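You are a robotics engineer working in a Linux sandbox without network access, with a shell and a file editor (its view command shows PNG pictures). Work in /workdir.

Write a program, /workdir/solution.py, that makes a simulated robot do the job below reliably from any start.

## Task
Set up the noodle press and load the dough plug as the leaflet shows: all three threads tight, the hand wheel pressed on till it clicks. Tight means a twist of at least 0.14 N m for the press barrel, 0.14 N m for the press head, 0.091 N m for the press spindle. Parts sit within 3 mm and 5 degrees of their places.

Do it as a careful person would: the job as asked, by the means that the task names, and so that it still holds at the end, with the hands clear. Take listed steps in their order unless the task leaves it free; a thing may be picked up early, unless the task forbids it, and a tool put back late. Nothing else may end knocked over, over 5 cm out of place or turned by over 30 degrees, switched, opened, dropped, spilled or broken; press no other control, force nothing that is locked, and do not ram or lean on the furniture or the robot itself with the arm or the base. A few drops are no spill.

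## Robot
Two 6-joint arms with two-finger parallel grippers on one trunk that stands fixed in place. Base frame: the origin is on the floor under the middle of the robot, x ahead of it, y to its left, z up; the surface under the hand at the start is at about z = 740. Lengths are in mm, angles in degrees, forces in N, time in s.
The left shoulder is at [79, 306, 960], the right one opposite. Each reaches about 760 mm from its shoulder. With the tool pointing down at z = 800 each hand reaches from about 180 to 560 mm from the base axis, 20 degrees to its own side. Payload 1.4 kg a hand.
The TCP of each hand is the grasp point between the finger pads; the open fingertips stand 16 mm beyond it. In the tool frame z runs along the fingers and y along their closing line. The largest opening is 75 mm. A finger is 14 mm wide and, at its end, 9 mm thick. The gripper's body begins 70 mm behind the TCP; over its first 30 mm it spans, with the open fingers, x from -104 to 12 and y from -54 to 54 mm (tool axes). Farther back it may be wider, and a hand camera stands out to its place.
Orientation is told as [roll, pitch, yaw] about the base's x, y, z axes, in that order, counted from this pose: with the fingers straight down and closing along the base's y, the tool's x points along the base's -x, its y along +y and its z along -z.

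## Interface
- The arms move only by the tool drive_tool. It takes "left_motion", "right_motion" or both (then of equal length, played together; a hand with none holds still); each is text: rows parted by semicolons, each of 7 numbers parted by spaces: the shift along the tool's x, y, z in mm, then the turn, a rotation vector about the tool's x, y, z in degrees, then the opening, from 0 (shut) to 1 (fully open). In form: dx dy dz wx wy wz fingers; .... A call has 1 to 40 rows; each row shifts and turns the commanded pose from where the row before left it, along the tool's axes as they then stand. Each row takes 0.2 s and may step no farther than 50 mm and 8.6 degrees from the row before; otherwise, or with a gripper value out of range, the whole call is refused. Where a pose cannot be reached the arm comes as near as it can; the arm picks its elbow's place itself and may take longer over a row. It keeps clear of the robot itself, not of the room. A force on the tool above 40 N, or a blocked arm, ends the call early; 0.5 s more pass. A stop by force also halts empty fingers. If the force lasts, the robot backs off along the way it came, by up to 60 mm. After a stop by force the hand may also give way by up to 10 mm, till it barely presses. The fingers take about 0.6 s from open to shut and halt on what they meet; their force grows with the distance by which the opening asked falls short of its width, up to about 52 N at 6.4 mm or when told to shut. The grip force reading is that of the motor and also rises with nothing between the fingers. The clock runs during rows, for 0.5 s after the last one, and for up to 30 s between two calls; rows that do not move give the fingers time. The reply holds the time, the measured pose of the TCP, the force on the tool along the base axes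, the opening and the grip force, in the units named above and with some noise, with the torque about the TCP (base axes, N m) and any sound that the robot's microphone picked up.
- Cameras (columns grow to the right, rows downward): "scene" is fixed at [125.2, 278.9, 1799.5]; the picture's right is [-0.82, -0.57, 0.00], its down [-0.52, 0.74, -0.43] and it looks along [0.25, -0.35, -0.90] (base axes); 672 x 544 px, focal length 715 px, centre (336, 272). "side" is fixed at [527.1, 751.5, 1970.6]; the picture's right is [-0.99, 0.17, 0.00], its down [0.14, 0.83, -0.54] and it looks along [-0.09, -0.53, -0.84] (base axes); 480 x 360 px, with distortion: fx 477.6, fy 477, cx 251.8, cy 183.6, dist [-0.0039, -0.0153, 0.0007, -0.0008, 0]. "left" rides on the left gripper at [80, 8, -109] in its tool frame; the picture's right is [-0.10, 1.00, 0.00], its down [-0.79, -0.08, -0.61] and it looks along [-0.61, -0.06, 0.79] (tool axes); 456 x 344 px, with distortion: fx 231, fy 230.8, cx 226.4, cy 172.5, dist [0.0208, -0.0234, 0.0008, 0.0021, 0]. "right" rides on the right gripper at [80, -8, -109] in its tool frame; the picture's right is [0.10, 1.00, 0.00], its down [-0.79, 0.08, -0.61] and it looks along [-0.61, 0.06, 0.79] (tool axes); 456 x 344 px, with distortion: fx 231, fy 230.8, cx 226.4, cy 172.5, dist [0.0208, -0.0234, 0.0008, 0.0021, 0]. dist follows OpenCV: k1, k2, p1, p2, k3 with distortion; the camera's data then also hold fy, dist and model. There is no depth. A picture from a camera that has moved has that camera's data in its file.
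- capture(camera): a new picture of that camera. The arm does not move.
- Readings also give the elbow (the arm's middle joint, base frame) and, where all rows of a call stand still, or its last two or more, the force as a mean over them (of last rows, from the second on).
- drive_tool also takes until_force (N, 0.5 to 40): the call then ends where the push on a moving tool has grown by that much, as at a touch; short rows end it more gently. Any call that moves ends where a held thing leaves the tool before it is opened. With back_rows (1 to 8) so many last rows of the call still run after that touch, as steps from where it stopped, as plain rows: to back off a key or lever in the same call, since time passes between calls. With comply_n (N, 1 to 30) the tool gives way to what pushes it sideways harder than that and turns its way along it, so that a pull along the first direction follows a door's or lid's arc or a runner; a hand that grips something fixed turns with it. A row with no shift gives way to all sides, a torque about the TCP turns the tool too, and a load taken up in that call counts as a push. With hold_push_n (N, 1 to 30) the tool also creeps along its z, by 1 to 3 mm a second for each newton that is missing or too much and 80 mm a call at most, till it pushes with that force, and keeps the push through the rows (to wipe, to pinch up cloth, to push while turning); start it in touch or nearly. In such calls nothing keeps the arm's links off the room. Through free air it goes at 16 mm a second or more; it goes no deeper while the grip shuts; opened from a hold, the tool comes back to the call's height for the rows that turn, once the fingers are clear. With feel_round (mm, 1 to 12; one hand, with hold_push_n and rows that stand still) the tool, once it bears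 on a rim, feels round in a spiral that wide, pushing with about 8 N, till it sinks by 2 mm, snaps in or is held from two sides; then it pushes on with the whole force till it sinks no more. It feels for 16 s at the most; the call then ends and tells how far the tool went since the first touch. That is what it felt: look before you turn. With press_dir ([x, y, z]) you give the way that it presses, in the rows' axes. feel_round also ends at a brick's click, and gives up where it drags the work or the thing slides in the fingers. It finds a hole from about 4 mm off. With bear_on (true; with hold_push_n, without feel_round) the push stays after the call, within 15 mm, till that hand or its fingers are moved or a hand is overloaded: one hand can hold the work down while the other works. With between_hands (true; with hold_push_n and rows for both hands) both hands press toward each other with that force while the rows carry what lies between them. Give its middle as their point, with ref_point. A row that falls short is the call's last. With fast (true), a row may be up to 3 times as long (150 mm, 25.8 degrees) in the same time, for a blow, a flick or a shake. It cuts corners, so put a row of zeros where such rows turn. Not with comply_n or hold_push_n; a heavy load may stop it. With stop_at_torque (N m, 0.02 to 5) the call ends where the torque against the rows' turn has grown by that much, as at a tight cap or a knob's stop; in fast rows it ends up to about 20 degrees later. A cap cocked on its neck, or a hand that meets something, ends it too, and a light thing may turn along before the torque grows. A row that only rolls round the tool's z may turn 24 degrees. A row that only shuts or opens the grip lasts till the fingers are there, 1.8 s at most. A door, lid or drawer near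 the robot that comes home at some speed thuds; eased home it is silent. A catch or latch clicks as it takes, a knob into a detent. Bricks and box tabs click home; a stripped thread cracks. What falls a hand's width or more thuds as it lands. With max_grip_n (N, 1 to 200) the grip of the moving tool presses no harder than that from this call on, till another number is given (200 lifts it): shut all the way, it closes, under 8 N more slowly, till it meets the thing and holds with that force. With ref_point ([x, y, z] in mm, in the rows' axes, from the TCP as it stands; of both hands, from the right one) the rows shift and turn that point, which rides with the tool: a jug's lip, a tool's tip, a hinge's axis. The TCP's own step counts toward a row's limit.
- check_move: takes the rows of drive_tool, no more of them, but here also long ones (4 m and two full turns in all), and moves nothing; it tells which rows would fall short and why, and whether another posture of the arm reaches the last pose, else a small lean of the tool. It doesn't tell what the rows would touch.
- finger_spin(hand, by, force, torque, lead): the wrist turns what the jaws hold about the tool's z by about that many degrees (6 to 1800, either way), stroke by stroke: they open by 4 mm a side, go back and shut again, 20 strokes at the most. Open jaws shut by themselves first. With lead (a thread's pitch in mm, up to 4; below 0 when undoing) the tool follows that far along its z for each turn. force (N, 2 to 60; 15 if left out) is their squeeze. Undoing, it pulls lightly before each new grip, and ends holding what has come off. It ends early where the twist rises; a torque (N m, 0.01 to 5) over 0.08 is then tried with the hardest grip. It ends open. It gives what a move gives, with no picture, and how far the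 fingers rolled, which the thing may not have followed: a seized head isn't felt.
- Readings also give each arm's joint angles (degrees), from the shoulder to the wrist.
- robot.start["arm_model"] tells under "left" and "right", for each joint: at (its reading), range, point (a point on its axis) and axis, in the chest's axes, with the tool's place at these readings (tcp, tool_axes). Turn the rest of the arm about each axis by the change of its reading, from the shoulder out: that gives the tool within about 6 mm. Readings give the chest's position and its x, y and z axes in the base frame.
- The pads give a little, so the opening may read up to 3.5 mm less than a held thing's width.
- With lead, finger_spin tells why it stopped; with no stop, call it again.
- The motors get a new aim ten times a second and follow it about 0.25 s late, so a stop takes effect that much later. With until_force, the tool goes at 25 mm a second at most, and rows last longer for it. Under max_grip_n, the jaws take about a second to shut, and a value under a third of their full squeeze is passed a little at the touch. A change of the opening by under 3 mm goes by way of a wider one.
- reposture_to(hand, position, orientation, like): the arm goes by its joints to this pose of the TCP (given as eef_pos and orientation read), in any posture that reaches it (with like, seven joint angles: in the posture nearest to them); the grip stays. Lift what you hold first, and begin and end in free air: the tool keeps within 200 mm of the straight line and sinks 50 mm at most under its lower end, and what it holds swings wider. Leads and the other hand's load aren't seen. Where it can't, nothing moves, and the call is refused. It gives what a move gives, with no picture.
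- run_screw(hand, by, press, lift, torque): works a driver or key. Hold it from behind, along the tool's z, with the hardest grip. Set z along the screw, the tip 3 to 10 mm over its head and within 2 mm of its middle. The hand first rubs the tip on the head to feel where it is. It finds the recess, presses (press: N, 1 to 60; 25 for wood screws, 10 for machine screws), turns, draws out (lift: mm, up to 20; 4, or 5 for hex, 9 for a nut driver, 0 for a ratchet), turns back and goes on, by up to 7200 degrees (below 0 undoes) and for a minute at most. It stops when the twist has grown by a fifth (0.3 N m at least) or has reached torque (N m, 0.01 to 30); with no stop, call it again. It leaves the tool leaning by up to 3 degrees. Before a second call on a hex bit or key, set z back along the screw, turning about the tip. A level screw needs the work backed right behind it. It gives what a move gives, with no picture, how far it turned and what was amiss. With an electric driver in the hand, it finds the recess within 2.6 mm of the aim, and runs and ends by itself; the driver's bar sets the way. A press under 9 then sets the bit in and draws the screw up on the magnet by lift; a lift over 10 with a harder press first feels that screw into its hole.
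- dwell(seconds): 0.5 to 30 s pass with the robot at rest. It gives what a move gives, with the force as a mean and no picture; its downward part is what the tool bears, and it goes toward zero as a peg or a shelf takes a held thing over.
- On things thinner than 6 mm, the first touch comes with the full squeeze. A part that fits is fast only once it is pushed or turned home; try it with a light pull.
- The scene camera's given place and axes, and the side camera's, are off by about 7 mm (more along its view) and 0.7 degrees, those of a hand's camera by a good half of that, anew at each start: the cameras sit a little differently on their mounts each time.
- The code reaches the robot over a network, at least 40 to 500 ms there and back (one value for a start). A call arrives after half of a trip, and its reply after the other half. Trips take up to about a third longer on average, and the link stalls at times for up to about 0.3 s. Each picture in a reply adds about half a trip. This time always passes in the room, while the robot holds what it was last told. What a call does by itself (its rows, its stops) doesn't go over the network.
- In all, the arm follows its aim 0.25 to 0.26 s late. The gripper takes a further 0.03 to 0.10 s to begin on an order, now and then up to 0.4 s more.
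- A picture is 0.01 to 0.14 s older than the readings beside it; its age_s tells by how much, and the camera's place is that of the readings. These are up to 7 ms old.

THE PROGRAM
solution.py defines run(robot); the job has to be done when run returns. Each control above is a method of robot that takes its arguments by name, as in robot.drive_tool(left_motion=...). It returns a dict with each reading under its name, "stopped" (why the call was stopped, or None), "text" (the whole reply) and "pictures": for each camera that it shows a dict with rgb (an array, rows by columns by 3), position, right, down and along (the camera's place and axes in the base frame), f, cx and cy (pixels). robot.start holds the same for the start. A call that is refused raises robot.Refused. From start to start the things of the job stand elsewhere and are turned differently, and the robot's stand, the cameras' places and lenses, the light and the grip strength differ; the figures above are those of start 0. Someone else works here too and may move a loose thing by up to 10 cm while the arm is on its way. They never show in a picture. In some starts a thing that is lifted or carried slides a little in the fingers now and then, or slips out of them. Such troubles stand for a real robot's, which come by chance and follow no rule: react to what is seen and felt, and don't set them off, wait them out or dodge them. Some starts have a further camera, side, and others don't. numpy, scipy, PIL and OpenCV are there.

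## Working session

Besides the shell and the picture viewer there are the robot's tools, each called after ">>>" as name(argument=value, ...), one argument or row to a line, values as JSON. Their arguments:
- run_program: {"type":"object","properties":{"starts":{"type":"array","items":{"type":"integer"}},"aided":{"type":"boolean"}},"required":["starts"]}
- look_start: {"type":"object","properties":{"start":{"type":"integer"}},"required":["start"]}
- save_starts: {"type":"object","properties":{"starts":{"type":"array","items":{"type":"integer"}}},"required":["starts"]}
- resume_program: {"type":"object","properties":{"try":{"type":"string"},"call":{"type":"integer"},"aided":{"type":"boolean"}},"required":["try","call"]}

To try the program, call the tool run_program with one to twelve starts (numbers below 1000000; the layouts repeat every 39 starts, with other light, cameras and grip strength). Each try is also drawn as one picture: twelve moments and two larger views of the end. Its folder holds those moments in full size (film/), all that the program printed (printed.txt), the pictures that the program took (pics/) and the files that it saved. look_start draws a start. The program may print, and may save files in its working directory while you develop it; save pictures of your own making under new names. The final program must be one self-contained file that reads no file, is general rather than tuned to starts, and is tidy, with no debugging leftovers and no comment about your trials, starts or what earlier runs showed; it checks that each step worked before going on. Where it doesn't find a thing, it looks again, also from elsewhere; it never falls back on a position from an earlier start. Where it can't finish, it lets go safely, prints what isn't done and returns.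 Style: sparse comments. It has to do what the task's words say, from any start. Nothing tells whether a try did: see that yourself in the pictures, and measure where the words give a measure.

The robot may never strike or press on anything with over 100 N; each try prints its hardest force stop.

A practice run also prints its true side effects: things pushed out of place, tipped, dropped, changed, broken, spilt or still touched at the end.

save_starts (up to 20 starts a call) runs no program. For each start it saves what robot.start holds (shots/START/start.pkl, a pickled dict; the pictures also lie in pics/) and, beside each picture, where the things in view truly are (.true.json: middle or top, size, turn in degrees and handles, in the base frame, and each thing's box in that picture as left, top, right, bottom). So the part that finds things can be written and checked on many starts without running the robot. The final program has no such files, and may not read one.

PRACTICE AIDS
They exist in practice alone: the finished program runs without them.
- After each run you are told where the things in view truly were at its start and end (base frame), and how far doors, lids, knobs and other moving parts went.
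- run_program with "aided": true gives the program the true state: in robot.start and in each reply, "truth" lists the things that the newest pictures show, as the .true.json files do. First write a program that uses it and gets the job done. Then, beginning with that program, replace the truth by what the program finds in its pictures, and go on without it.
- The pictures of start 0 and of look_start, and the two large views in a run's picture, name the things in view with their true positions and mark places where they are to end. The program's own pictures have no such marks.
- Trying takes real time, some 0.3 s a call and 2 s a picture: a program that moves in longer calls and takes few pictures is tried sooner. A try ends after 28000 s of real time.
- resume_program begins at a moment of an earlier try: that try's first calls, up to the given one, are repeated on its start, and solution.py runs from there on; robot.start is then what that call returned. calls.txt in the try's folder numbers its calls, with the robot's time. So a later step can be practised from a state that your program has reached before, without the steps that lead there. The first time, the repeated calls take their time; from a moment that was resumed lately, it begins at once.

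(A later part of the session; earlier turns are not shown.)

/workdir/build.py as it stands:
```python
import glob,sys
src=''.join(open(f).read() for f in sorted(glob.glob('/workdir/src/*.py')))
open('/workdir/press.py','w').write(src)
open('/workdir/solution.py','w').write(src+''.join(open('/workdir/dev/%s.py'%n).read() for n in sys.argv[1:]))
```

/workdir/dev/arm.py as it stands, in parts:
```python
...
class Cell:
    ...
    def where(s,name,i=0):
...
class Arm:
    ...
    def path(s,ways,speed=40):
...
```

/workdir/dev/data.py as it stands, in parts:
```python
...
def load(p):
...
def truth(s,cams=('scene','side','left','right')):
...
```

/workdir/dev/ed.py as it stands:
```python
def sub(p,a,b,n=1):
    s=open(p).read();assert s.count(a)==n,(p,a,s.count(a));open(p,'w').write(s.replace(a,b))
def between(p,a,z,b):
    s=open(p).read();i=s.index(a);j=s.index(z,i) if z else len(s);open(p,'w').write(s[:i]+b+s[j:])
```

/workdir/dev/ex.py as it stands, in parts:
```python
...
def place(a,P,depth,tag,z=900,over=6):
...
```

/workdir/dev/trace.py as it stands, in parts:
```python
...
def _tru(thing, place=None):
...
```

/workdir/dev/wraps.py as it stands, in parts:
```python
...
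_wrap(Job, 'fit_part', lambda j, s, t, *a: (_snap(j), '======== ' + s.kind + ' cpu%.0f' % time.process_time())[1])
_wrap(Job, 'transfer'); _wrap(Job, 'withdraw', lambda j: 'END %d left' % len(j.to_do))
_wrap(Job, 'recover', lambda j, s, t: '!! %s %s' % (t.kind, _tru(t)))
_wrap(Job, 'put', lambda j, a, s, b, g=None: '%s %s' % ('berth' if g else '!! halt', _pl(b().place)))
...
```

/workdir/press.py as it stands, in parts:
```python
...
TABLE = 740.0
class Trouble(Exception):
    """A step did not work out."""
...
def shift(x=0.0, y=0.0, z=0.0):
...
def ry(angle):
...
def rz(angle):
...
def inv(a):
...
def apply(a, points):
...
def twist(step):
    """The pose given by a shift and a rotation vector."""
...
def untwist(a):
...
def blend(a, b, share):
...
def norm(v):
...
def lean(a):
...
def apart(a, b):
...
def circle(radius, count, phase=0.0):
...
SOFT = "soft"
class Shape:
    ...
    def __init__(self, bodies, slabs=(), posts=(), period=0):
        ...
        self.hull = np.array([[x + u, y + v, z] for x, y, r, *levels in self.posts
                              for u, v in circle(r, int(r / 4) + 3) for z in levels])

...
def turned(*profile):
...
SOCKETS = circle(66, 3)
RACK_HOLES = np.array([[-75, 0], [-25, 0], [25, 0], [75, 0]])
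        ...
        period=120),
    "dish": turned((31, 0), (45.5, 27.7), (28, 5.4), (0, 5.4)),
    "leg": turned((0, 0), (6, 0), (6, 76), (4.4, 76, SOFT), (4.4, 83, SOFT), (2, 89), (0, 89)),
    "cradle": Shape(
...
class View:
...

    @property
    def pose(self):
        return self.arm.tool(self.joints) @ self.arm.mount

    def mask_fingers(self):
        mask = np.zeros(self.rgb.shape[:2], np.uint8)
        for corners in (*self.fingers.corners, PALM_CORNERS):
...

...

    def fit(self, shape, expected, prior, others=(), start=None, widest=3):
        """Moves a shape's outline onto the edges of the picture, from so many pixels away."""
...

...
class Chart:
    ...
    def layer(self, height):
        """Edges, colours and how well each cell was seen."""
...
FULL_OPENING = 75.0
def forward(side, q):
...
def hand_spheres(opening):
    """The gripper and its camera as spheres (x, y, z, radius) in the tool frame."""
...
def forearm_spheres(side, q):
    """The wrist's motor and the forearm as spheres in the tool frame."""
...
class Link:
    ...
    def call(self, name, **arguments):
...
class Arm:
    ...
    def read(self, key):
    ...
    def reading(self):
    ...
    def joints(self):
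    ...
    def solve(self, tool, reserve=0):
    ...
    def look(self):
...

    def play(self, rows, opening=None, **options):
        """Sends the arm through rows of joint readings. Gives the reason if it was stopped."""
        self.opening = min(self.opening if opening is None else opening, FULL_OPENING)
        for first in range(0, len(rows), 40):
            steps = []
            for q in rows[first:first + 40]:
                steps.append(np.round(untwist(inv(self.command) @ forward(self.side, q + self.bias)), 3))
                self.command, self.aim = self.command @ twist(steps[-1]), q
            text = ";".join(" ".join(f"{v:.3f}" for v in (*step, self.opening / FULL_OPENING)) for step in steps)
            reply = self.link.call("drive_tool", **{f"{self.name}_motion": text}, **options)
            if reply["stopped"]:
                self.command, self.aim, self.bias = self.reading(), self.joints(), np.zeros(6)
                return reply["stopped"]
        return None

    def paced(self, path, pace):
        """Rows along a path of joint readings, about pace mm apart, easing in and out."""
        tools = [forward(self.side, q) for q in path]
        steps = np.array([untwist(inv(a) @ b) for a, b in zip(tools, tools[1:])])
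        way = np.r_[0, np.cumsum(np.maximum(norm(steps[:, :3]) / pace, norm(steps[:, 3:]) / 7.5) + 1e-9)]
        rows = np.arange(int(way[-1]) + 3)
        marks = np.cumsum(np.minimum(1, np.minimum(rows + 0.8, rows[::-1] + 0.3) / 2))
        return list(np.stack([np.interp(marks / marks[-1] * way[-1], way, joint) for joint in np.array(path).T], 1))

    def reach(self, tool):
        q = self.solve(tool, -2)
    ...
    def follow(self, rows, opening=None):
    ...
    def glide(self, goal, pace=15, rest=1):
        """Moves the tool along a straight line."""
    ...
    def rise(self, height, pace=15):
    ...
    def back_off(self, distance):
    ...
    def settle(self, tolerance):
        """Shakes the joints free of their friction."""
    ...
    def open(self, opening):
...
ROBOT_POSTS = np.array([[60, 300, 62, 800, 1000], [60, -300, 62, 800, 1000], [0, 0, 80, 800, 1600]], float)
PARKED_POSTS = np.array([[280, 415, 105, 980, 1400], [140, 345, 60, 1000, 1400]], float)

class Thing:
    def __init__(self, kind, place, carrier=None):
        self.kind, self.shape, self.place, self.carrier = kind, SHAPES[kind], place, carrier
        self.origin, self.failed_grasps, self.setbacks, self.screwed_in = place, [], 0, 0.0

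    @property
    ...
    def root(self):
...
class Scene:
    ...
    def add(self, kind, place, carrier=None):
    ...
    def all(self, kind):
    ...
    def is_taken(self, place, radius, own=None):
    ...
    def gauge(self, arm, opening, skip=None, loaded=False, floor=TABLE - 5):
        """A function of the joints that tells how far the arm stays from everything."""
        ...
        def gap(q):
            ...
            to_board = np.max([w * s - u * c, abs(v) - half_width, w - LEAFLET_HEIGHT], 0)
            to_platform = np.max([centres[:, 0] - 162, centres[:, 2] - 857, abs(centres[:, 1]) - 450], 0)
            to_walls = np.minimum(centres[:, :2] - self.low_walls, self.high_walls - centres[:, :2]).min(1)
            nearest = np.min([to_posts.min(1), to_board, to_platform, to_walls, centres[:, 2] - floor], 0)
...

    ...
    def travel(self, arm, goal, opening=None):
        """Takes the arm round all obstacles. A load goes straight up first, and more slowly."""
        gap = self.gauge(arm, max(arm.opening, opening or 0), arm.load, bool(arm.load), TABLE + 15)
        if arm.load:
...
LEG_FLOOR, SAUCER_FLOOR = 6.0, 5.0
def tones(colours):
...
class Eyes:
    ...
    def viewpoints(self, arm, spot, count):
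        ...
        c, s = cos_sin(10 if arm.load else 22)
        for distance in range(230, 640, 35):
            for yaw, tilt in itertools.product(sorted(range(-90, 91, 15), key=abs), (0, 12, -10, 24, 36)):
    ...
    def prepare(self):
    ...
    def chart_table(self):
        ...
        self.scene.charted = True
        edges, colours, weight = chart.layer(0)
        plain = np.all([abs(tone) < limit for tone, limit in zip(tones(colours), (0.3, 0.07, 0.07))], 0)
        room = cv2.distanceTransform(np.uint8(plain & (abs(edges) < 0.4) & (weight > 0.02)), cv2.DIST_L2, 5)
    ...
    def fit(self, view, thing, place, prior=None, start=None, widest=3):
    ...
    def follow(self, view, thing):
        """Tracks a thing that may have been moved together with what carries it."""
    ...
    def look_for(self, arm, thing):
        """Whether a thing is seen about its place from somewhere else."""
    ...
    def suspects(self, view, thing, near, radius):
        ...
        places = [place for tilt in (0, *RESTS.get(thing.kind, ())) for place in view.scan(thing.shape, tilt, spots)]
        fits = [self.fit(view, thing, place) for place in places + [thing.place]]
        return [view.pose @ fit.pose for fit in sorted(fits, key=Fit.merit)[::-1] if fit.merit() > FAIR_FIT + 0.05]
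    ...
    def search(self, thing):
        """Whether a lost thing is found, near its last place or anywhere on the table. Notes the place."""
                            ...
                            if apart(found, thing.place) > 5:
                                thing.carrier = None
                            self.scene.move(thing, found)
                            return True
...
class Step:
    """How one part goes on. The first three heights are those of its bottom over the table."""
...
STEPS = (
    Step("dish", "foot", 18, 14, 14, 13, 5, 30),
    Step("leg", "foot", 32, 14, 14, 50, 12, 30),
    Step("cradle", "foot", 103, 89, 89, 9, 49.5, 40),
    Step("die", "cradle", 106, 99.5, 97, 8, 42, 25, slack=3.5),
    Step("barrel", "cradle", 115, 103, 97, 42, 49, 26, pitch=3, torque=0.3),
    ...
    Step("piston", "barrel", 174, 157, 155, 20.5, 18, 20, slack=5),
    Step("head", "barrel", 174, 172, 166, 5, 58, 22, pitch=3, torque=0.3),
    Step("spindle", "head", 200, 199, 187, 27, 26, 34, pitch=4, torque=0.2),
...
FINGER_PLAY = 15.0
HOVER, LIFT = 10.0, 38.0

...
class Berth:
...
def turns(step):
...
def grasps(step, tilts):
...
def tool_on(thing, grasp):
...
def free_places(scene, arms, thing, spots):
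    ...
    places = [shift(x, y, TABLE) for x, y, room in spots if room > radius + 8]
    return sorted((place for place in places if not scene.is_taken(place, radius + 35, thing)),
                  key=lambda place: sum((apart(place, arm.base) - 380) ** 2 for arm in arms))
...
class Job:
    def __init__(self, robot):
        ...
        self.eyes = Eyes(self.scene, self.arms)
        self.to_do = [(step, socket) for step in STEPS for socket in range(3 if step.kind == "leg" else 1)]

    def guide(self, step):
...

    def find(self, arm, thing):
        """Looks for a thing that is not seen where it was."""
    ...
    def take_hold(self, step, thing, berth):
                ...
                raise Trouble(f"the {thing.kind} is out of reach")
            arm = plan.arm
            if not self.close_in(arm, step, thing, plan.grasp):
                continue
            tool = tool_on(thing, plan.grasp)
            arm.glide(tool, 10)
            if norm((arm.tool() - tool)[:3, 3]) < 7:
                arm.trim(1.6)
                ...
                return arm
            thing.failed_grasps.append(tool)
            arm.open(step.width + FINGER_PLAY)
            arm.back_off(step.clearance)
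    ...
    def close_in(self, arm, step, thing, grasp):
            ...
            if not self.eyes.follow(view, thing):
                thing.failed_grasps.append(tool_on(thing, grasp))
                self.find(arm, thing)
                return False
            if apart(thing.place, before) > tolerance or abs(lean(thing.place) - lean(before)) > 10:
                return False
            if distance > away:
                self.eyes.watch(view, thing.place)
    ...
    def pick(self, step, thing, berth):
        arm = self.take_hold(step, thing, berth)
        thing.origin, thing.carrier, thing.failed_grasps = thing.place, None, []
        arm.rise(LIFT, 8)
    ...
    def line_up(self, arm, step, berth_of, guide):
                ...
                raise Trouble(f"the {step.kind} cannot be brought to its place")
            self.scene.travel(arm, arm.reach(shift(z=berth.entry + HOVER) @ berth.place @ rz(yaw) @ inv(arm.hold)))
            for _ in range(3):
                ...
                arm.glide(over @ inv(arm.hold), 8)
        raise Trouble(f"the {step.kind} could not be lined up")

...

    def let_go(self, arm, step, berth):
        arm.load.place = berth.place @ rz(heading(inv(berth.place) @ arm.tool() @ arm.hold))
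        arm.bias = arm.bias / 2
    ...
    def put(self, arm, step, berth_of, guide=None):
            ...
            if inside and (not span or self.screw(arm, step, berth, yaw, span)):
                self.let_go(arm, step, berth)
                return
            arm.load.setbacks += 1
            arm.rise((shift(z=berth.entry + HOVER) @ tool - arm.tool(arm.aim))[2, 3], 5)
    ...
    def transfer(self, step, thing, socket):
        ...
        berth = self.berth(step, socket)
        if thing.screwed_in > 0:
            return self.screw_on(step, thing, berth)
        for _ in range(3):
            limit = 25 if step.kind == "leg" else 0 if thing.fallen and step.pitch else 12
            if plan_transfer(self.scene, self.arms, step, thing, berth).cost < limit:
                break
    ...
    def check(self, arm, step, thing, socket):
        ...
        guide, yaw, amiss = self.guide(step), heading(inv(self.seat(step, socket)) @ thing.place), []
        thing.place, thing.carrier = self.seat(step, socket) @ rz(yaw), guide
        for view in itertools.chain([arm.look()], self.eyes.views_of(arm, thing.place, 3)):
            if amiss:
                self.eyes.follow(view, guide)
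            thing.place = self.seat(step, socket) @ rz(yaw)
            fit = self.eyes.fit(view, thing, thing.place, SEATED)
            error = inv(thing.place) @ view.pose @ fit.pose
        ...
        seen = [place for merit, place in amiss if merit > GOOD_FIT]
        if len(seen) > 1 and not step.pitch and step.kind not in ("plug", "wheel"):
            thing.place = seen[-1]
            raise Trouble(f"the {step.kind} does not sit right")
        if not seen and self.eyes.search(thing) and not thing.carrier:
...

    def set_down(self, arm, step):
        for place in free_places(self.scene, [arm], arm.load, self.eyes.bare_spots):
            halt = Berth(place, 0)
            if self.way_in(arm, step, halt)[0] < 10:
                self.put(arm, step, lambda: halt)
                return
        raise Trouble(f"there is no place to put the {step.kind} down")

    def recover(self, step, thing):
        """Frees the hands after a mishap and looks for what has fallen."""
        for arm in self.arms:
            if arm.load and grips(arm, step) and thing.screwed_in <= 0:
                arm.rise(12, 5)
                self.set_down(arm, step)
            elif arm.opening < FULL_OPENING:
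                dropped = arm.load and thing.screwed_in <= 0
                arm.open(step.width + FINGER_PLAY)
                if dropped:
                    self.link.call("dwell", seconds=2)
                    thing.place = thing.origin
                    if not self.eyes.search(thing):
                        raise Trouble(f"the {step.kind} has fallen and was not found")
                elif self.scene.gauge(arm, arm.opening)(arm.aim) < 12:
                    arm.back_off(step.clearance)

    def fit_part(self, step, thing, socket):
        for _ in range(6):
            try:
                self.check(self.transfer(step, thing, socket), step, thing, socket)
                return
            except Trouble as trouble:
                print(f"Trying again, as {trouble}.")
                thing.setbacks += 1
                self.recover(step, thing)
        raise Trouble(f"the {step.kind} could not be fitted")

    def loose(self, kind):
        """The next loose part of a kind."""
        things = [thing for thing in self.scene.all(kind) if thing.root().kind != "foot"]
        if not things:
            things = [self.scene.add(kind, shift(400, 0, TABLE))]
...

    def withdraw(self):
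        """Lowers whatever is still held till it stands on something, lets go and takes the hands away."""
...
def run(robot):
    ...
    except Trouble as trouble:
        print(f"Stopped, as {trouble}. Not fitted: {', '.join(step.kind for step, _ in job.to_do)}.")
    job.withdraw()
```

View /workdir/tmp/m.png

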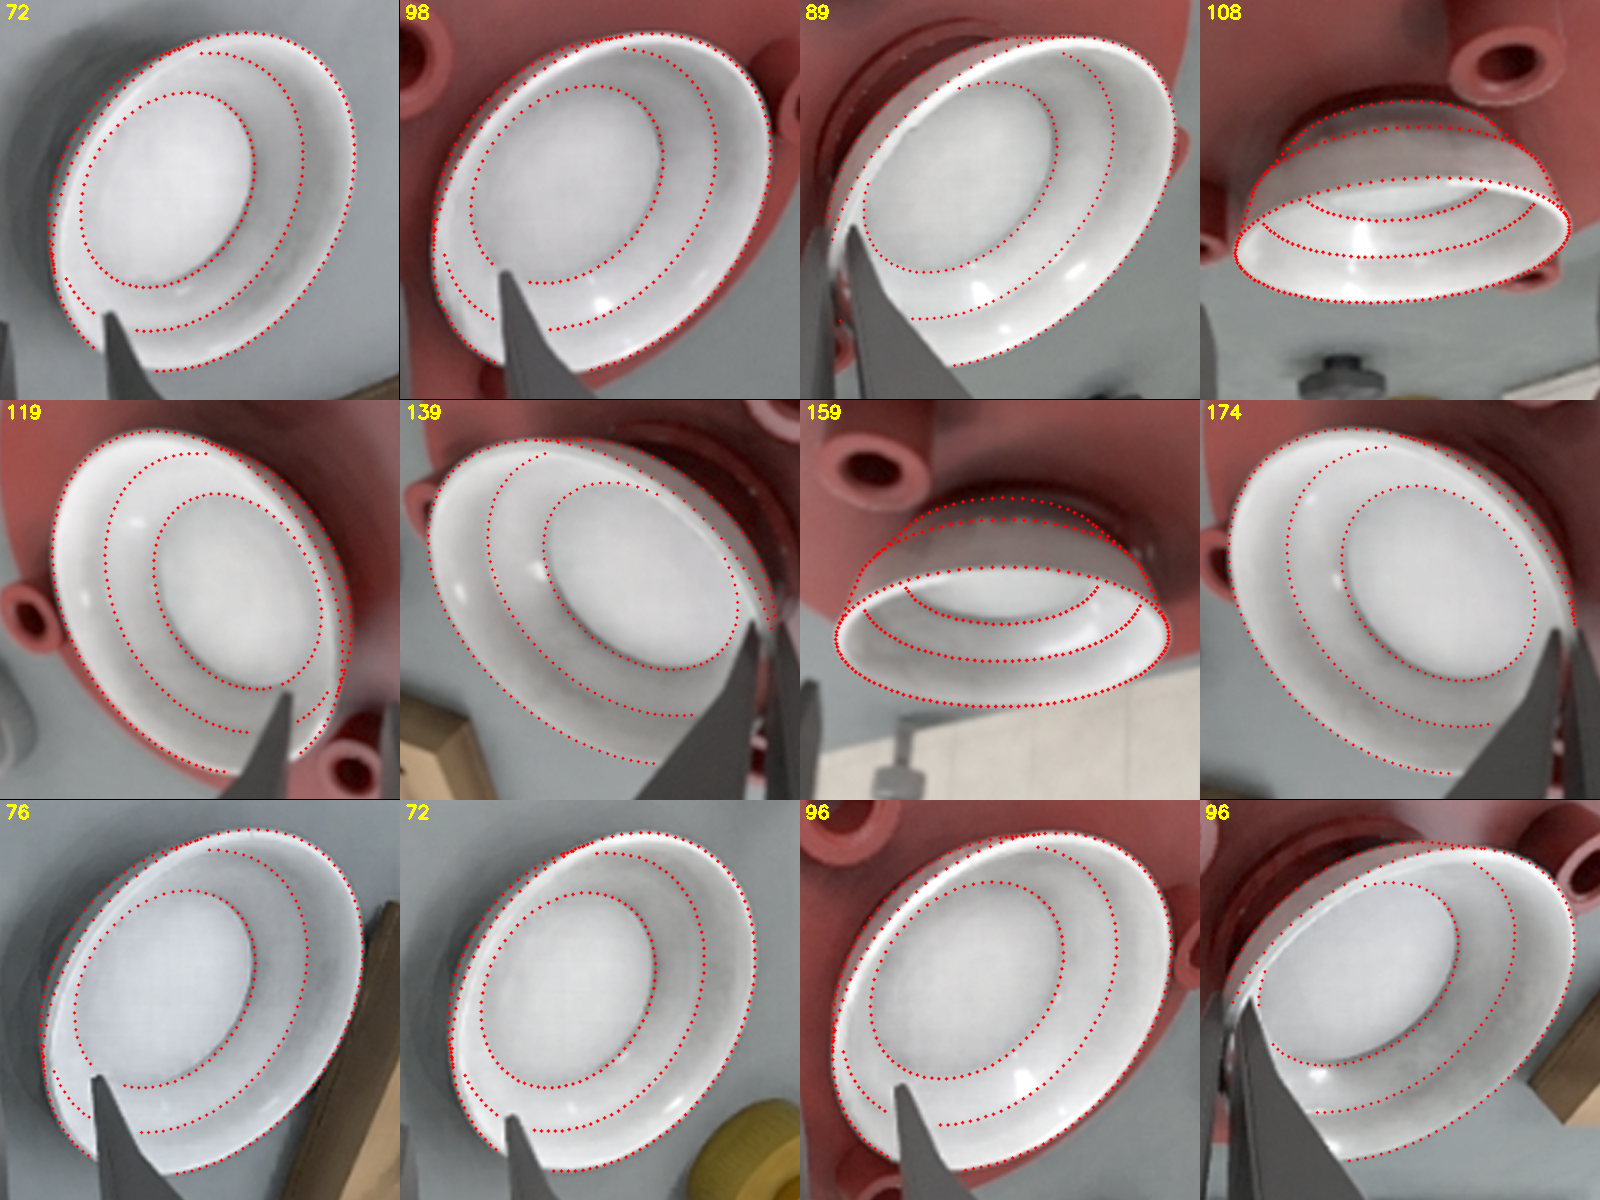

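```bash
cd /workdir && cat > tmp/e4.py <<'E'
import sys;sys.path.insert(0,'/workdir/dev')
from ed import *
B,C,D,S,F,G,H=['/workdir/src/%s.py'%n for n in 'b_shapes c_vision d_arm e_scene f_finding g_plan h_job'.split()]
sub(B,'''    "dish": turned((31, 0), (45.5, 27.7), (28, 5.4), (0, 5.4)),
''','''    "dish": turned((31, 0), (40.8, 12.6), (45.6, 27.7), (43, 27.5, SOFT), (38.5, 13.9, SOFT), (28.2, 5.3), (0, 5.3)),
''')
sub(B,'circle(r, int(r / 4) + 3)','circle(r, int(r / 2.5) + 3)')
between(D,'    def play(','    def paced(','''    def play(self, rows, opening=None, **options):
        """Sends the arm through rows of joint readings. Gives the reason if it was stopped."""
        self.opening = min(self.opening if opening is None else opening, FULL_OPENING)
        way = [(self.command, self.aim)]
        for q in rows:
            start, goal = way[-1][0], forward(self.side, q + self.bias)
            parts = int(max(norm(untwist(inv(start) @ goal).reshape(2, 3)) / [48, 8.3])) + 1
            way += [(blend(start, goal, (i + 1) / parts), q) for i in range(parts)]
        for first in range(1, len(way), 40):
            command, steps = self.command, []
            for goal, aim in way[first:first + 40]:
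                steps.append(np.round(untwist(inv(command) @ goal), 3))
                command = command @ twist(steps[-1])
            text = ";".join(" ".join(f"{v:.3f}" for v in (*step, self.opening / FULL_OPENING)) for step in steps)
            reply = self.link.call("drive_tool", **{f"{self.name}_motion": text}, **options)
            if reply["stopped"] or "out of reach" in reply["text"]:
                self.command, self.aim, self.bias = self.reading(), self.joints(), np.zeros(6)
                if not reply["stopped"]:
                    self.link.call("reposture_to", hand=self.name, position=self.read("eef_pos").tolist(),
                                   orientation=self.read("orientation").tolist())
                return reply["stopped"] or "fell short"
            self.command, self.aim = command, aim
        return None

''')
sub(S,'''        self.origin, self.failed_grasps, self.setbacks, self.screwed_in = place, [], 0, 0.0
''','''        self.guesses, self.failed_grasps, self.setbacks, self.screwed_in = [], [], 0, 0.0
''')
sub(S,'''            to_platform = np.max([centres[:, 0] - 162, centres[:, 2] - 857, abs(centres[:, 1]) - 450], 0)
''','''            as_read = apply(forward(arm.side, q), spheres[:, :3])
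            to_platform = np.minimum((abs(centres) - PLATFORM).max(1), (abs(as_read) - PLATFORM).max(1) - 7)
''')
sub(S,'PARKED_POSTS =','PLATFORM = np.array([162, 450, 857])\nPARKED_POSTS =')
sub(F,'for distance in range(230, 640, 35):','for distance in range(300 if arm.load else 230, 640, 35):')
sub(F,'for place in places + [thing.place]]','for place in places + [thing.place] + thing.guesses]')
between(F,'        edges, colours, weight = chart.layer(0)\n        plain','    def fit(','''        self.find_bare_spots(chart)

    def find_bare_spots(self, chart):
        """Spots (x, y, room) amid the things where the table is plain, or will be once a thing is taken."""
        edges, colours, weight = chart.layer(0)
        plain = np.all([abs(tone) < limit for tone, limit in zip(tones(colours), (0.3, 0.07, 0.07))], 0)
        room = cv2.distanceTransform(np.uint8(plain & (abs(edges) < 0.4) & (weight > 0.02)), cv2.DIST_L2, 5)
        places = np.float32([thing.place[:2, 3] for thing in self.scene.things])
        spots = np.dstack([chart.grid, room * chart.CELL])[::12, ::12].reshape(-1, 3)
        self.bare_spots = [(x, y, np.inf) for x, y in places] + [
            (x, y, room) for x, y, room in spots if cv2.pointPolygonTest(cv2.convexHull(places), (x, y), True) > -40]

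''')
sub(G,'scene.is_taken(place, radius + 35, thing)','scene.is_taken(place, radius + 22, thing)')
sub(G,'Step("head", "barrel", 174,','Step("head", "barrel", 184,')
sub(G,'HOVER, LIFT = 10.0, 38.0','HOVER, OVERHEAD, LIFT = 10.0, 30.0, 38.0')

sub(H,'''            arm = plan.arm
            if not self.close_in(arm, step, thing, plan.grasp):
                continue
            tool = tool_on(thing, plan.grasp)
''','''            arm = plan.arm
            thing.failed_grasps.append(tool_on(thing, plan.grasp))  # till it has worked
            if not self.close_in(arm, step, thing, plan.grasp):
                continue
            tool = tool_on(thing, plan.grasp)
''')
sub(H,'''            thing.failed_grasps.append(tool)
            arm.open''','''            arm.open''')
sub(H,'''                thing.failed_grasps.append(tool_on(thing, grasp))
                self.find(arm, thing)
                return False
            if apart(thing.place, before) > tolerance or abs(lean(thing.place) - lean(before)) > 10:
''','''                self.find(arm, thing)
                return False
            if apart(thing.place, before) > tolerance or abs(lean(thing.place) - lean(before)) > 10:
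                thing.failed_grasps.pop()
''')
sub(H,'thing.origin, thing.carrier, thing.failed_grasps = thing.place, None, []','thing.guesses, thing.carrier, thing.failed_grasps = [thing.place], None, []')
between(H,'            self.scene.travel(arm, arm.reach(shift(z=berth.entry + HOVER)','        raise Trouble(f"the {step.kind} could not be lined up")','''            tool = shift(z=berth.entry + HOVER) @ berth.place @ rz(yaw) @ inv(arm.hold)
            gap = self.scene.gauge(arm, arm.opening, arm.load)
            higher = [arm.solve(shift(z=up) @ tool, 2) for up in np.linspace(OVERHEAD, 5, 6)]
            self.scene.travel(arm, next((q for q in higher if q is not None and gap(q) > 5), arm.reach(tool)))
            for close in (False, True, True, True):
                if close:
                    arm.settle(1.0)
                view = arm.look()
                if not self.inspect_load(view, step) and close and guide and not arm.load.setbacks:
                    raise Trouble(f"the {step.kind} has shifted in the fingers")
                if guide and not self.eyes.follow(view, guide) and not looked_around:
                    if not self.eyes.look_for(arm, guide):
                        raise Trouble(f"the {guide.kind} is not where it was")
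                    looked_around = True
                    break
                if apart(berth_of().place, berth.place) > 10:
                    break
                over = shift(z=berth.entry + HOVER) @ berth_of().place @ rz(yaw)
                if close and norm(untwist(inv(over) @ arm.load.place) * [1, 1, 0.4, 1, 1, 1]) < 2.5:
                    return yaw, span
                if arm.solve(over @ inv(arm.hold)) is None:
                    break
                arm.glide(over @ inv(arm.hold), 8)
''')
sub(H,'''        if thing.screwed_in > 0:
            return self.screw_on(step, thing, berth)
''','''        if thing.screwed_in > 0:
            return self.screw_on(step, thing, berth)
        if thing.carrier is self.guide(step) and not step.pitch and step.kind != "wheel":
            return self.nearest_arm(thing)
''')
sub(H,'''    def find(self, arm, thing):''','''    def nearest_arm(self, thing):
        return min(self.arms, key=lambda arm: apart(arm.base, thing.place))

    def find(self, arm, thing):''')
sub(H,'''            thing.place = seen[-1]
''','''            thing.place, thing.carrier = seen[-1], None
''')
between(H,'    def set_down(','    def loose(','''    def set_down(self, arm, step):
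        """Puts the load on a free spot of the table, or a leg back into the rack."""
        thing, halts = arm.load, [Berth(place, 0) for place in free_places(self.scene, [arm], arm.load,
                                                                           self.eyes.bare_spots)]
        for rack in self.scene.all("rack") * (step.kind == "leg"):
            holes = [rack.place @ shift(*hole, LEG_FLOOR) for hole in RACK_HOLES]
            halts[:0] = [Berth(hole, rack.shape.height - LEG_FLOOR) for hole in holes
                         if all(leg is thing or apart(leg.place, hole) > 20 for leg in self.scene.all("leg"))]
        for limit in (10, 30):
            for halt in halts:
                if self.way_in(arm, step, halt)[0] < limit:
                    self.put(arm, step, lambda: halt)
                    thing.carrier = self.scene.all("rack")[0] if halt.entry else None
                    return
        raise Trouble(f"there is no place to put the {step.kind} down")

    def find_dropped(self, arm, step, thing, socket):
        """Looks under the hand first. A part that fell over the press may have landed in it."""
        seat, thing.place = self.seat(step, socket), shift(*(arm.tool() @ arm.hold)[:2, 3], TABLE)
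        if apart(thing.place, seat) < 40:
            thing.guesses += [seat, shift(z=step.depth - step.seat) @ seat, shift(z=step.entry - step.seat) @ seat]
        self.link.call("dwell", seconds=2)
        if not self.eyes.search(thing):
            raise Trouble(f"the {step.kind} has fallen and was not found")
        if norm((thing.place - seat)[:3, 3]) < 4 and lean(thing.place) < 5:
            thing.carrier = self.guide(step)

    def recover(self, step, thing, socket):
        """Frees the hands after a mishap, and looks for what has fallen and at the press."""
        for arm in self.arms:
            if arm.load and grips(arm, step) and thing.screwed_in <= 0:
                arm.rise(12, 5)
                self.set_down(arm, step)
            elif arm.opening < FULL_OPENING:
                dropped = arm.load and thing.screwed_in <= 0
                arm.open(step.width + FINGER_PLAY)
                if self.scene.gauge(arm, arm.opening, thing if dropped else None)(arm.aim) < 12:
                    arm.back_off(step.clearance)
                if dropped:
                    self.find_dropped(arm, step, thing, socket)
        self.find(self.nearest_arm(self.guide(step)), self.guide(step))

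    def fit_part(self, step, thing, socket):
        for attempt in range(7):
            try:
                if attempt:
                    self.recover(step, thing, socket)
                self.check(self.transfer(step, thing, socket), step, thing, socket)
                return
            except Trouble as trouble:
                print(f"Trying again, as {trouble}.")
                thing.setbacks += 1
        raise Trouble(f"the {step.kind} could not be fitted")

''')
sub('/workdir/dev/wraps.py',"lambda j, s, t: '!! %s %s' % (t.kind, _tru(t))","lambda j, s, t, k: '!! %s %s' % (t.kind, _tru(t))") if 'recover' in open('/workdir/dev/wraps.py').read() else sub('/workdir/dev/trace.py',"lambda j, s, t: '!! %s %s' % (t.kind, _tru(t))","lambda j, s, t, k: '!! %s %s' % (t.kind, _tru(t))")
E
python tmp/e4.py && python build.py hook trace wraps; grep -n "origin" src/*.py; cat tmp/plan.py
```

```text
src/a_geometry.py:48:def pose(axes, origin):
src/a_geometry.py:49:    result = shift(*origin)
src/b_shapes.py:39:        """The pose in which the shape lies on the ground at this tilt, with its middle over the origin."""
import sys,time;sys.path[:0]=['/workdir','/workdir/dev','/workdir/tmp']
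import press as P,numpy as np,data,fake
from cal import NAMES,place
np.set_printoptions(suppress=True,precision=1,linewidth=200)
def one(job,k): return job.scene.all(k)[0]
def setup(s):
    job=P.Job(fake.Fake(P,s));sc=job.scene
    seen=[];sc.leaflet=None
    for t in data.truth(s):
        k=NAMES.get(t['name'])
        if not k: continue
        W=place(t)
        if any(k==a and P.apart(W,b)<10 for a,b in seen): continue
        seen.append((k,W))
        if k=='leaflet': sc.leaflet=W
        else: sc.add(k,W)
    if not sc.all('rack'):
        L=np.array([l.place[:2,3] for l in sc.all('leg')]);d=L[0]-L[-1]
        sc.add('rack',P.shift(*L.mean(0),740)@P.rz(P.angle_of(*d)))
    F=sc.all('foot')[0].place
    if sc.leaflet is None:
        xs=[t.place[0,3]+t.shape.radius*(t.kind!='rack') for t in sc.things if abs(t.place[1,3]-F[1,3])<200]
        sc.leaflet=P.shift(max(xs)+25,F[1,3],740)
    for l in sc.all('leg'): l.carrier=sc.all('rack')[0]
    sc.charted=True
    job.eyes.bare_spots=np.array([(x,y,60) for x in range(220,600,30) for y in range(-400,400,30) if x<sc.leaflet[0,3]-40])
    return job,[k for k,_ in seen]
def dry(s):
    job,k=setup(s);sc=job.scene;out=[]
    for a in job.arms: sc.park(a)
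    todo=[]
    for step in P.STEPS:
        if step.kind=='leg':
            foot=one(job,'foot').place
            sockets=sorted(range(3),key=lambda i:-P.apart(foot@P.shift(*P.SOCKETS[i]),job.arms[1].base))
            todo+=[(step,l,i) for l,i in zip(sorted(sc.all('leg'),key=lambda l:l.place[1,3]),sockets)]
        else: todo.append((step,one(job,step.kind),0))
    for step,thing,i in todo:
        t=time.time();b=job.berth(step,i);p=P.plan_transfer(sc,job.arms,step,thing,b);txt=step.kind[:4]+' '
        legs=[b]
        if p.cost>12:
            h=P.plan_relay(sc,job.arms,step,thing,b,job.eyes.bare_spots);txt+='(%.0f)'%p.cost+('R ' if h else 'NORELAY ')
            if h: legs=[h,b]
        for b in legs:
          try:
            p=P.plan_transfer(sc,job.arms,step,thing,b);a=p.arm
            if a is None: raise P.Trouble('noplan')
            tilt=P.lean(p.grasp@P.ry(180))
            job.eyes.take(a);sc.travel(a,a.reach(thing.place@p.grasp@P.shift(z=-step.clearance-10)),step.width+15)
            a.glide(thing.place@p.grasp);a.load,a.hold=thing,P.inv(p.grasp);thing.carrier=None;a.rise(P.LIFT)
            c,yaw,span=P.approach(a,sc.gauge(a,step.width+15,thing),step,b,a.hold,0)
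            sc.travel(a,a.reach(P.shift(z=b.entry+10)@b.place@P.rz(yaw)@P.inv(a.hold)))
            txt+='%s%d/%.1f%s '%(a.name[0],round(tilt),p.cost,'[%d]'%(span[0]-span[1]) if span else '')
            a.glide(b.place@P.rz(yaw)@P.inv(a.hold));a.open(step.width+15);a.back_off(step.clearance)
          except P.Trouble as e: txt+='FAIL:'+str(e)
          thing.place=b.place
          for a in job.arms: a.load=None
        thing.place=job.seat(step,i);thing.carrier=one(job,step.guide)
        if p.cost>6 or 'R' in txt or 'FAIL' in txt: out.append(txt+('T%.0f'%(time.time()-t) if time.time()-t>3 else ''))
    print(s,one(job,'foot').place[:2,3],'t%.0f'%job.link.latest['t'],'|'.join(out),flush=True)
if __name__=='__main__':
  for s in map(int,sys.argv[1:]): dry(s)
```

```bash
cd /workdir && cat > tmp/e5.py <<'E'
import sys;sys.path.insert(0,'/workdir/dev')
from ed import *
B,C,D,S,F,G,H=['/workdir/src/%s.py'%n for n in 'b_shapes c_vision d_arm e_scene f_finding g_plan h_job'.split()]
sub(S,'''        self.guesses, self.failed_grasps, self.setbacks, self.screwed_in = [], [], 0, 0.0
''','''        self.guesses, self.failed_grasps, self.setbacks = [], [], 0
        self.seated, self.screwed_in = kind == "foot", 0.0

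    @property
    def fitted(self):
        return self.seated and self.root().kind == "foot"
''')
sub(F,'''                                thing.carrier = None
''','''                                thing.carrier, thing.screwed_in = None, 0.0
''')
sub(H,'''        self.to_do = [(step, socket) for step in STEPS for socket in range(3 if step.kind == "leg" else 1)]
''','''        self.parts = {(step, index): None for step in STEPS for index in range(3 if step.kind == "leg" else 1)}

    def to_do(self):
        return [task for task, thing in self.parts.items() if not (thing and thing.fitted)]
''')
sub(H,'thing.guesses, thing.carrier, thing.failed_grasps = [thing.place], None, []','thing.guesses, thing.failed_grasps, thing.carrier, thing.seated = [thing.place], [], None, False')
sub(H,'''        if thing.screwed_in > 0:
            return self.screw_on(step, thing, berth)
        if thing.carrier is self.guide(step) and not step.pitch and step.kind != "wheel":
            return self.nearest_arm(thing)
''','''        if thing.fitted:
            return self.nearest_arm(thing)
        if thing.screwed_in > 0:
            return self.screw_on(step, thing, berth)
''')
sub(H,'''    def let_go(self, arm, step, berth):
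''','''    def let_go(self, arm, step, berth, guide):
        arm.load.carrier, arm.load.seated = guide, bool(guide)
''')
sub(H,'''                self.let_go(arm, step, berth)
                return
''','''                self.let_go(arm, step, berth, guide)
                return
''')
sub(H,'''        self.let_go(arm, step, berth)
        return arm''','''        self.let_go(arm, step, berth, self.guide(step))
        return arm''')
sub(H,'''        thing.place, thing.carrier = self.seat(step, socket) @ rz(yaw), guide
''','''        thing.place = self.seat(step, socket) @ rz(yaw)
''')
sub(H,'''        if norm((thing.place - seat)[:3, 3]) < 4 and lean(thing.place) < 5:
            thing.carrier = self.guide(step)
''','''        if norm((thing.place - seat)[:3, 3]) < 4 and lean(thing.place) < 5 and not step.is_fastened:
            thing.carrier, thing.seated = self.guide(step), True
''')
sub(H,'''        if len(seen) > 1 and not step.pitch and step.kind not in ("plug", "wheel"):''','''        if len(seen) > 1 and not step.is_fastened and step.kind != "plug":''')
sub(G,'''    @property
    def clearance(self):''','''    @property
    def is_fastened(self):
        return self.pitch > 0 or self.kind == "wheel"

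    @property
    def clearance(self):''')
between(H,'    def fit_part(','    def withdraw(','''    def fit_part(self, step, thing, socket):
        """Tries till the part sits, or till the part under it turns out to have come off."""
        troubled = False
        while thing.setbacks < 10:
            try:
                if troubled:
                    self.recover(step, thing, socket)
                if self.guide(step).fitted:
                    self.check(self.transfer(step, thing, socket), step, thing, socket)
                return
            except Trouble as trouble:
                print(f"Trying again, as {trouble}.")
                troubled, thing.setbacks = True, thing.setbacks + 1
        raise Trouble(f"the {step.kind} could not be fitted")

    def loose(self, kind):
        """The next part of a kind."""
        things = [thing for thing in self.scene.all(kind) if thing not in self.parts.values()]
        if not things:
            things = [self.scene.add(kind, shift(400, 0, TABLE))]
            if not self.eyes.search(things[0]):
                raise Trouble(f"the {kind} was not found")
        return min(things, key=lambda thing: thing.place[1, 3])

    def assemble(self):
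        self.eyes.prepare()
        foot = self.scene.all("foot")[0].place
        sockets = sorted(range(3), key=lambda i: -apart(foot @ shift(*SOCKETS[i]), self.arms[1].base))
        while self.to_do():
            step, index = self.to_do()[0]
            thing = self.parts[step, index] = self.parts[step, index] or self.loose(step.kind)
            self.fit_part(step, thing, sockets[index])

''')
sub(H,'for step, _ in job.to_do)','for step, _ in job.to_do())')
sub('/workdir/dev/trace.py','len(j.to_do)','len(j.to_do())')
E
python tmp/e5.py && python build.py hook trace wraps; cat tmp/fake.py | head -40; (python tmp/plan.py $(seq 0 2 38) > tmp/p0.txt 2>&1 &  python tmp/plan.py $(seq 1 2 38) > tmp/p1.txt 2>&1; wait); sort -n tmp/p0.txt tmp/p1.txt
```

```text
0 [457. -86.] t261 
1 [336.   0.] t274 
2 [431. -39.] t270 
3 [300. -40.] t266 
4 [295.  33.] t285 
5 [354.  15.] t277 
6 [ 363. -208.] t270 
7 [465. -74.] t263 
8 [ 483. -173.] t298 head r42/9.0[140] |spin (13)R l42/4.4 r28/4.3[110] T3
9 [ 443. -120.] t270 
10 [ 283. -118.] t268 
11 [375. -32.] t282 
12 [323. -31.] t276 
13 [408. -81.] t268 
14 [393. -55.] t279 spin l28/6.6[90] 
15 [418. -74.] t284 
16 [ 365. -198.] t270 
17 [328. -32.] t268 
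18 [523.  21.] t271 head r35/7.6[60] |spin l35/6.7[70] 
19 [ 322. -137.] t264 spin r48/11.4[130] 
20 [360. -71.] t273 
21 [ 392. -105.] t272 
22 [272. -82.] t248 pist (inf)NORELAY FAIL:noplanT3
23 [270.  -3.] t273 
24 [ 423. -133.] t271 
25 [ 394. -226.] t295 spin (12)R l60/9.8 r20/3.1[140] T4
26 [284. -39.] t278 
27 [ 294. -118.] t269 
28 [332. -39.] t277 
29 [399.  33.] t282 
30 [292. -49.] t267 
31 [ 403. -166.] t278 spin l54/10.1[90] 
32 [ 304. -180.] t272 
33 [380. -11.] t296 head (inf)R r20/4.1 r20/4.1[150] T9
34 [ 354. -131.] t270 
35 [434. -16.] t266 
36 [296. -84.] t264 
37 [415.  49.] t289 spin l42/8.2[130] 
38 [ 345. -196.] t268 Traceback (most recent call last):
  File "/workdir/tmp/e5.py", line 94, in <module>
    sub('/workdir/dev/trace.py','len(j.to_do)','len(j.to_do())')
    ~~~^^^^^^^^^^^^^^^^^^^^^^^^^^^^^^^^^^^^^^^^^^^^^^^^^^^^^^^^^
  File "/workdir/dev/ed.py", line 2, in sub
    s=open(p).read();assert s.count(a)==n,(p,a,s.count(a));open(p,'w').write(s.replace(a,b))
                            ^^^^^^^^^^^^^
AssertionError: ('/workdir/dev/trace.py', 'len(j.to_do)', 0)
cat: tmp/fake.py: No such file or directory
```

```bash
cd /workdir && sed -i 's/len(j.to_do)/len(j.to_do())/' dev/wraps.py && python build.py hook trace wraps; cat dev/fake.py; cat > tmp/l22.py <<'E'
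import sys;sys.path[:0]=['/workdir','/workdir/dev','/workdir/tmp']
from plan import *
job,k=setup(22);sc=job.scene
for t in sc.things: print(t.kind,t.place[:3,3])
step=[s for s in P.STEPS if s.kind=='piston'][0];th=one(job,'piston')
sc.things=[t for t in sc.things if t.kind in('foot','piston','head','spindle','wheel','rack','saucer')]
opts=P.turns(5)[:,None]@P.grasps(step,tuple(range(-40,70,5)));tools=P.tool_on(th,opts)
for a in job.arms:
    gap=sc.gauge(a,step.width+15,th);Q,C=P.strains(a,step,tools,0,P.LIFT,3);R=[]
    for i in zip(*np.where(np.isfinite(C))):
        g=[gap(q) for q in Q[i]];R.append((min(g),i[0]*5,round(P.lean(opts[i]@P.ry(180))),np.array(g),Q[i][0],C[i]))
    for r in sorted(R,key=lambda r:-r[0])[:8]: print(a.name,r[1:])
import data
for s in range(39):
    T=[(t['centre'][0],t['name'],t['centre'][1]) for t in data.truth(s) if NAMES.get(t['name'])]
    if min(T)[0]<250: print(s,sorted(set(T))[:2])
E
python tmp/l22.py
```

```text
"""Kinematic stand-in for dry runs: exact arm, pictures from the saved start."""
import pickle,numpy as np
from scipy.spatial.transform import Rotation as Ro
class Fake:
    class Refused(Exception): pass
    def __init__(s,P,st):
        s.P=P;s.start=pickle.load(open(f'/workdir/shots/{st}/start.pkl','rb'));s.r={k:v for k,v in s.start.items() if k!='pictures'};s.T={};s.M={};s.n=0
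        for h in('left','right'):
            a,b,c=s.r[h+'_orientation'];s.T[h]=P.shift(*s.r[h+'_eef_pos'])@P.rz(c)@P.ry(b)@P.rx(a)@P.ry(180);s.M[h]=P.inv(s.T[h])@P.camera_pose(s.start['pictures'][h])
    def drive_tool(s,**k):
        s.r=dict(s.r);s.n+=1
        for h in s.T:
            for row in k.get(h+'_motion','').split(';'):
                if not row: continue
                v=np.array(row.split(),float);assert np.linalg.norm(v[:3])<=50 and np.linalg.norm(v[3:6])<=8.6 and 0<=v[6]<=1,v
                s.T[h]=s.T[h]@s.P.twist(v[:6]);s.r['t']+=.2;s.r[h+'_grip_width']=75*v[6]
            s.r[h+'_eef_pos']=s.T[h][:3,3];s.r[h+'_orientation']=Ro.from_matrix((s.T[h]@s.P.ry(180))[:3,:3]).as_euler('xyz',degrees=True)
        s.r['t']+=.8;return s.r
    def capture(s,camera):
        C=s.T[camera]@s.M[camera]
        return {'pictures':{camera:{**s.start['pictures'][camera],'position':C[:3,3],'right':C[:3,0],'down':C[:3,1],'along':C[:3,2]}}}
    def check_move(s,**k): return {'text':''}
foot [272. -82. 740.]
dish [538. 249. 740.]
leg [386. 297. 746.]
leg [390. 247. 746.]
leg [394. 198. 746.]
cradle [241.3 250.7 740. ]
die [443. -37. 740.]
plug [ 306. -343.  740.]
piston [ 176. -251.  740.]
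barrel [ 424. -134.  740.]
head [ 433. -394.  740.]
spindle [399.  69. 740.]
wheel [ 393. -291.  740.]
rack [392. 223. 740.]
saucer [ 214. -430.  740.]
right (np.int64(270), 15, array([-5.3, -4.7,  6.2]), array([ 13.9,  16.9, 145.4,  32.8,  86.7,  12.5]), np.float64(0.2656607571472276))
right (np.int64(270), 20, array([-5.7, -5.2,  9.3]), array([ 13.2,  22. , 141.1,  37. ,  85.9,  11.4]), np.float64(0.4513483771540756))
right (np.int64(270), 25, array([-6. , -5.5, 12.3]), array([ 12.5,  27.1, 136.8,  41.2,  85.2,  10.5]), np.float64(0.6898488337490307))
right (np.int64(265), 10, array([-6.1, -5.5, -0.3]), array([ 13. ,  11.4, 150.2,  28.5,  87.1,  16.8]), np.float64(0.14827408538470882))
right (np.int64(270), 30, array([-6.2, -5.8, 15.3]), array([ 12. ,  32.1, 132.5,  45.4,  84.5,   9.5]), np.float64(0.9807998837775246))
right (np.int64(270), 40, array([-6.3, -6. , 21.2]), array([ 11.1,  42.1, 124.1,  54. ,  83.5,   7.8]), np.float64(1.7191780040303195))
right (np.int64(270), 35, array([-6.3, -5.9, 18.3]), array([ 11.5,  37.1, 128.3,  49.7,  84. ,   8.6]), np.float64(1.3239625254407303))
right (np.int64(265), 15, array([-6.6, -6. ,  4.9]), array([ 11.9,  16.6, 145.9,  32.5,  85.9,  15.4]), np.float64(0.2816736548507954))
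left (np.int64(125), 60, array([-15.7, -15.6,   4.8]), array([ 65.1,  68.2,  56.8,  36.4,  31.8, -68.7]), np.float64(8.092429014714877))
left (np.int64(305), 25, array([-16.2, -16.2,  -1.8]), array([ 66.7,  73.1,  42.7,  58.2,  65.7, 104. ]), np.float64(3.387246042056848))
left (np.int64(305), 30, array([-16.4, -16.4,   0.6]), array([ 65.5,  72.7,  45.9,  54.8,  60.7, 103.2]), np.float64(3.47557781292807))
left (np.int64(305), 35, array([-16.5, -16.5,   3. ]), array([ 64.3,  72.9,  48.2,  51.7,  55.6, 102.5]), np.float64(3.949406109414305))
left (np.int64(305), 40, array([-16.5, -16.5,   5.3]), array([ 63.3,  73.5,  49.8,  48.8,  50.6, 102. ]), np.float64(4.675590555255139))
left (np.int64(130), 60, array([-16.8, -16.8,   4.8]), array([ 65.4,  63.3,  67.7,  22.7,  33.8, -59.6]), np.float64(7.6940404882978015))
left (np.int64(310), 15, array([-16.9, -16.9,  -8.7]), array([ 69.7,  71.4,  42. ,  61. ,  76. , 111.4]), np.float64(3.0566479215406845))
left (np.int64(310), 20, array([-17.2, -17.2,  -6.3]), array([ 68.3,  69.5,  47.9,  55.7,  71.2, 110.5]), np.float64(2.5115806874941806))
1 [(236.0, 'press spindle', 156.0), (289.0, 'piston', -254.0)]
4 [(207.0, 'press barrel', -208.0), (236.0, 'piston', -113.0)]
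10 [(245.0, 'press cradle', 348.0), (283.0, 'press foot', -118.0)]
14 [(221.0, 'noodle die', -83.0), (257.0, 'press barrel', -240.0)]
19 [(215.0, 'press spindle', 159.0), (216.0, 'dough plug', -381.0)]
22 [(176.0, 'piston', -251.0), (214.0, 'dough saucer', -430.0)]
23 [(212.0, 'piston', -269.0), (230.0, 'press barrel', -185.0)]
26 [(194.0, 'piston', -323.0), (223.0, 'noodle die', -213.0)]
27 [(208.0, 'noodle die', -361.0), (267.0, 'press cradle', 262.0)]
32 [(218.0, 'dough plug', -321.0), (241.0, 'noodle dish', 8.0)]
33 [(212.0, 'piston', -32.0), (213.0, 'noodle die', 142.0)]
```

```bash
cd /workdir && cat >> tmp/body.py <<'E'
print()
for side,W,t in B:
    m=re.search(r'\(row (\d+): ([^;]*);',t);r=int(m[1])-1 if m else len(W)
    if r<=5: continue
    G=[gaps(side,T) for T in W[5:r]];g=min(G,key=lambda g:g[0])
    if g[0]<0:
        T=W[5+int(np.argmin([x[0] for x in G]))];S=np.vstack([P.hand_spheres(60),P.forearm_spheres(side,g[5])]);c=P.apply(T,S[:,:3]);k=np.max([c[:,0]-162,c[:,2]-857,abs(c[:,1])-450],0)-S[:,3]<0
        print(side,'ok at',np.round(g[0]),'#',g[1],g[2],'zrange',c[k,2].min().round(),c[k,2].max().round(),'fail' if m else '')
E
python tmp/body.py | sed -n '/^$/,$p'; python - <<'E'
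import cv2,glob
F=glob.glob('/workdir/shots/22/pics/*scene.png')+glob.glob('/workdir/shots/22/pics/*side.png');print(F)
import numpy as np
im=[cv2.resize(cv2.imread(f),(1008,816)) for f in F];cv2.imwrite('/workdir/tmp/m.png',np.hstack(im))
E
```

```text
-1 ok at -8.0 # 152 [ 164.6 -463.8  870.6] zrange 871.0 871.0 
-1 ok at -12.0 # 152 [135.8   8.8 867.3] zrange 867.0 867.0 fail
-1 ok at -6.0 # 152 [ 178.3 -463.2  871.3] zrange 871.0 871.0 
-1 ok at -15.0 # 152 [144.8 -95.9 864. ] zrange 864.0 864.0 fail
-1 ok at -13.0 # 152 [150.5 -92.9 866. ] zrange 866.0 866.0 fail
-1 ok at -13.0 # 152 [ 164.7 -386.8  866.3] zrange 866.0 866.0 
-1 ok at -13.0 # 152 [ 131.4 -220.8  866.5] zrange 866.0 866.0 fail
-1 ok at -15.0 # 152 [147.2 -48.1 864. ] zrange 864.0 864.0 fail
-1 ok at -15.0 # 152 [163.5 -71.4 863.9] zrange 864.0 864.0 fail
-1 ok at -13.0 # 152 [109.5  86.8 865.6] zrange 866.0 866.0 fail
-1 ok at -16.0 # 152 [147.2  24.7 863.1] zrange 863.0 863.0 fail
-1 ok at -13.0 # 152 [116.9 -82.6 865.8] zrange 866.0 866.0 fail
-1 ok at -9.0 # 152 [ 174.5 -395.   865.5] zrange 866.0 866.0 fail
-1 ok at -6.0 # 152 [178.4  66.9 869.5] zrange 869.0 869.0 fail
-1 ok at -15.0 # 152 [148.9  36.2 863.7] zrange 864.0 864.0 fail
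-1 ok at -9.0 # 152 [ 174.8 -349.2  865.3] zrange 865.0 865.0 
-1 ok at -16.0 # 152 [ 168.4 -339.2  860.8] zrange 861.0 861.0 
-1 ok at -2.0 # 42 [ 157.9 -447.9  853. ] zrange 853.0 853.0 fail
-1 ok at -13.0 # 152 [ 158.2 -398.4  866.4] zrange 866.0 866.0 
-1 ok at -14.0 # 152 [146.3 -27.3 865.4] zrange 865.0 865.0 fail
1 ok at -6.0 # 152 [177.9 449.1 868.3] zrange 868.0 868.0 
1 ok at -8.0 # 152 [155.4  92.3 871.4] zrange 871.0 871.0 
1 ok at -3.0 # 152 [180.6 101.8 873.9] zrange 874.0 874.0 fail
1 ok at -8.0 # 152 [110.7 210.8 871.3] zrange 871.0 871.0 fail
1 ok at -13.0 # 152 [170.7 458.6 861.3] zrange 861.0 861.0 
1 ok at -16.0 # 152 [ 98.7  67.9 863.4] zrange 863.0 869.0 fail
1 ok at -14.0 # 152 [160.9 -26.2 864.6] zrange 865.0 865.0 fail
1 ok at -3.0 # 33 [157.  -52.9 854. ] zrange 854.0 854.0 fail
1 ok at -5.0 # 120 [171.2 -79.  863. ] zrange 863.0 863.0 fail
1 ok at -14.0 # 152 [153.9 129.5 865.1] zrange 865.0 865.0 fail
1 ok at -18.0 # 152 [123.2  86.5 860.5] zrange 861.0 867.0 fail
1 ok at -17.0 # 152 [158.7 130.9 861.8] zrange 862.0 862.0 fail
1 ok at -3.0 # 152 [160.9 261.3 876. ] zrange 876.0 876.0 
1 ok at -12.0 # 152 [105.1 114.2 867. ] zrange 867.0 867.0 fail
1 ok at -6.0 # 152 [166.7 -97.8 873.3] zrange 873.0 873.0 
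1 ok at -2.0 # 152 [181.8 343.3 872.8] zrange 873.0 873.0 
1 ok at -2.0 # 152 [150.8 314.3 876.8] zrange 877.0 877.0 
1 ok at -15.0 # 152 [105.3 456.7 859.2] zrange 859.0 859.0 
1 ok at -15.0 # 152 [164.3 239.5 864.3] zrange 864.0 864.0 fail
1 ok at -19.0 # 152 [ 140.7 -107.8  859.8] zrange 860.0 868.0 fail
1 ok at -14.0 # 152 [160.3  31.  865.1] zrange 865.0 865.0 fail
1 ok at -19.0 # 152 [119.9 382.3 860.1] zrange 839.0 887.0 fail
['/workdir/shots/22/pics/000_scene.png', '/workdir/shots/22/pics/000_side.png']
```

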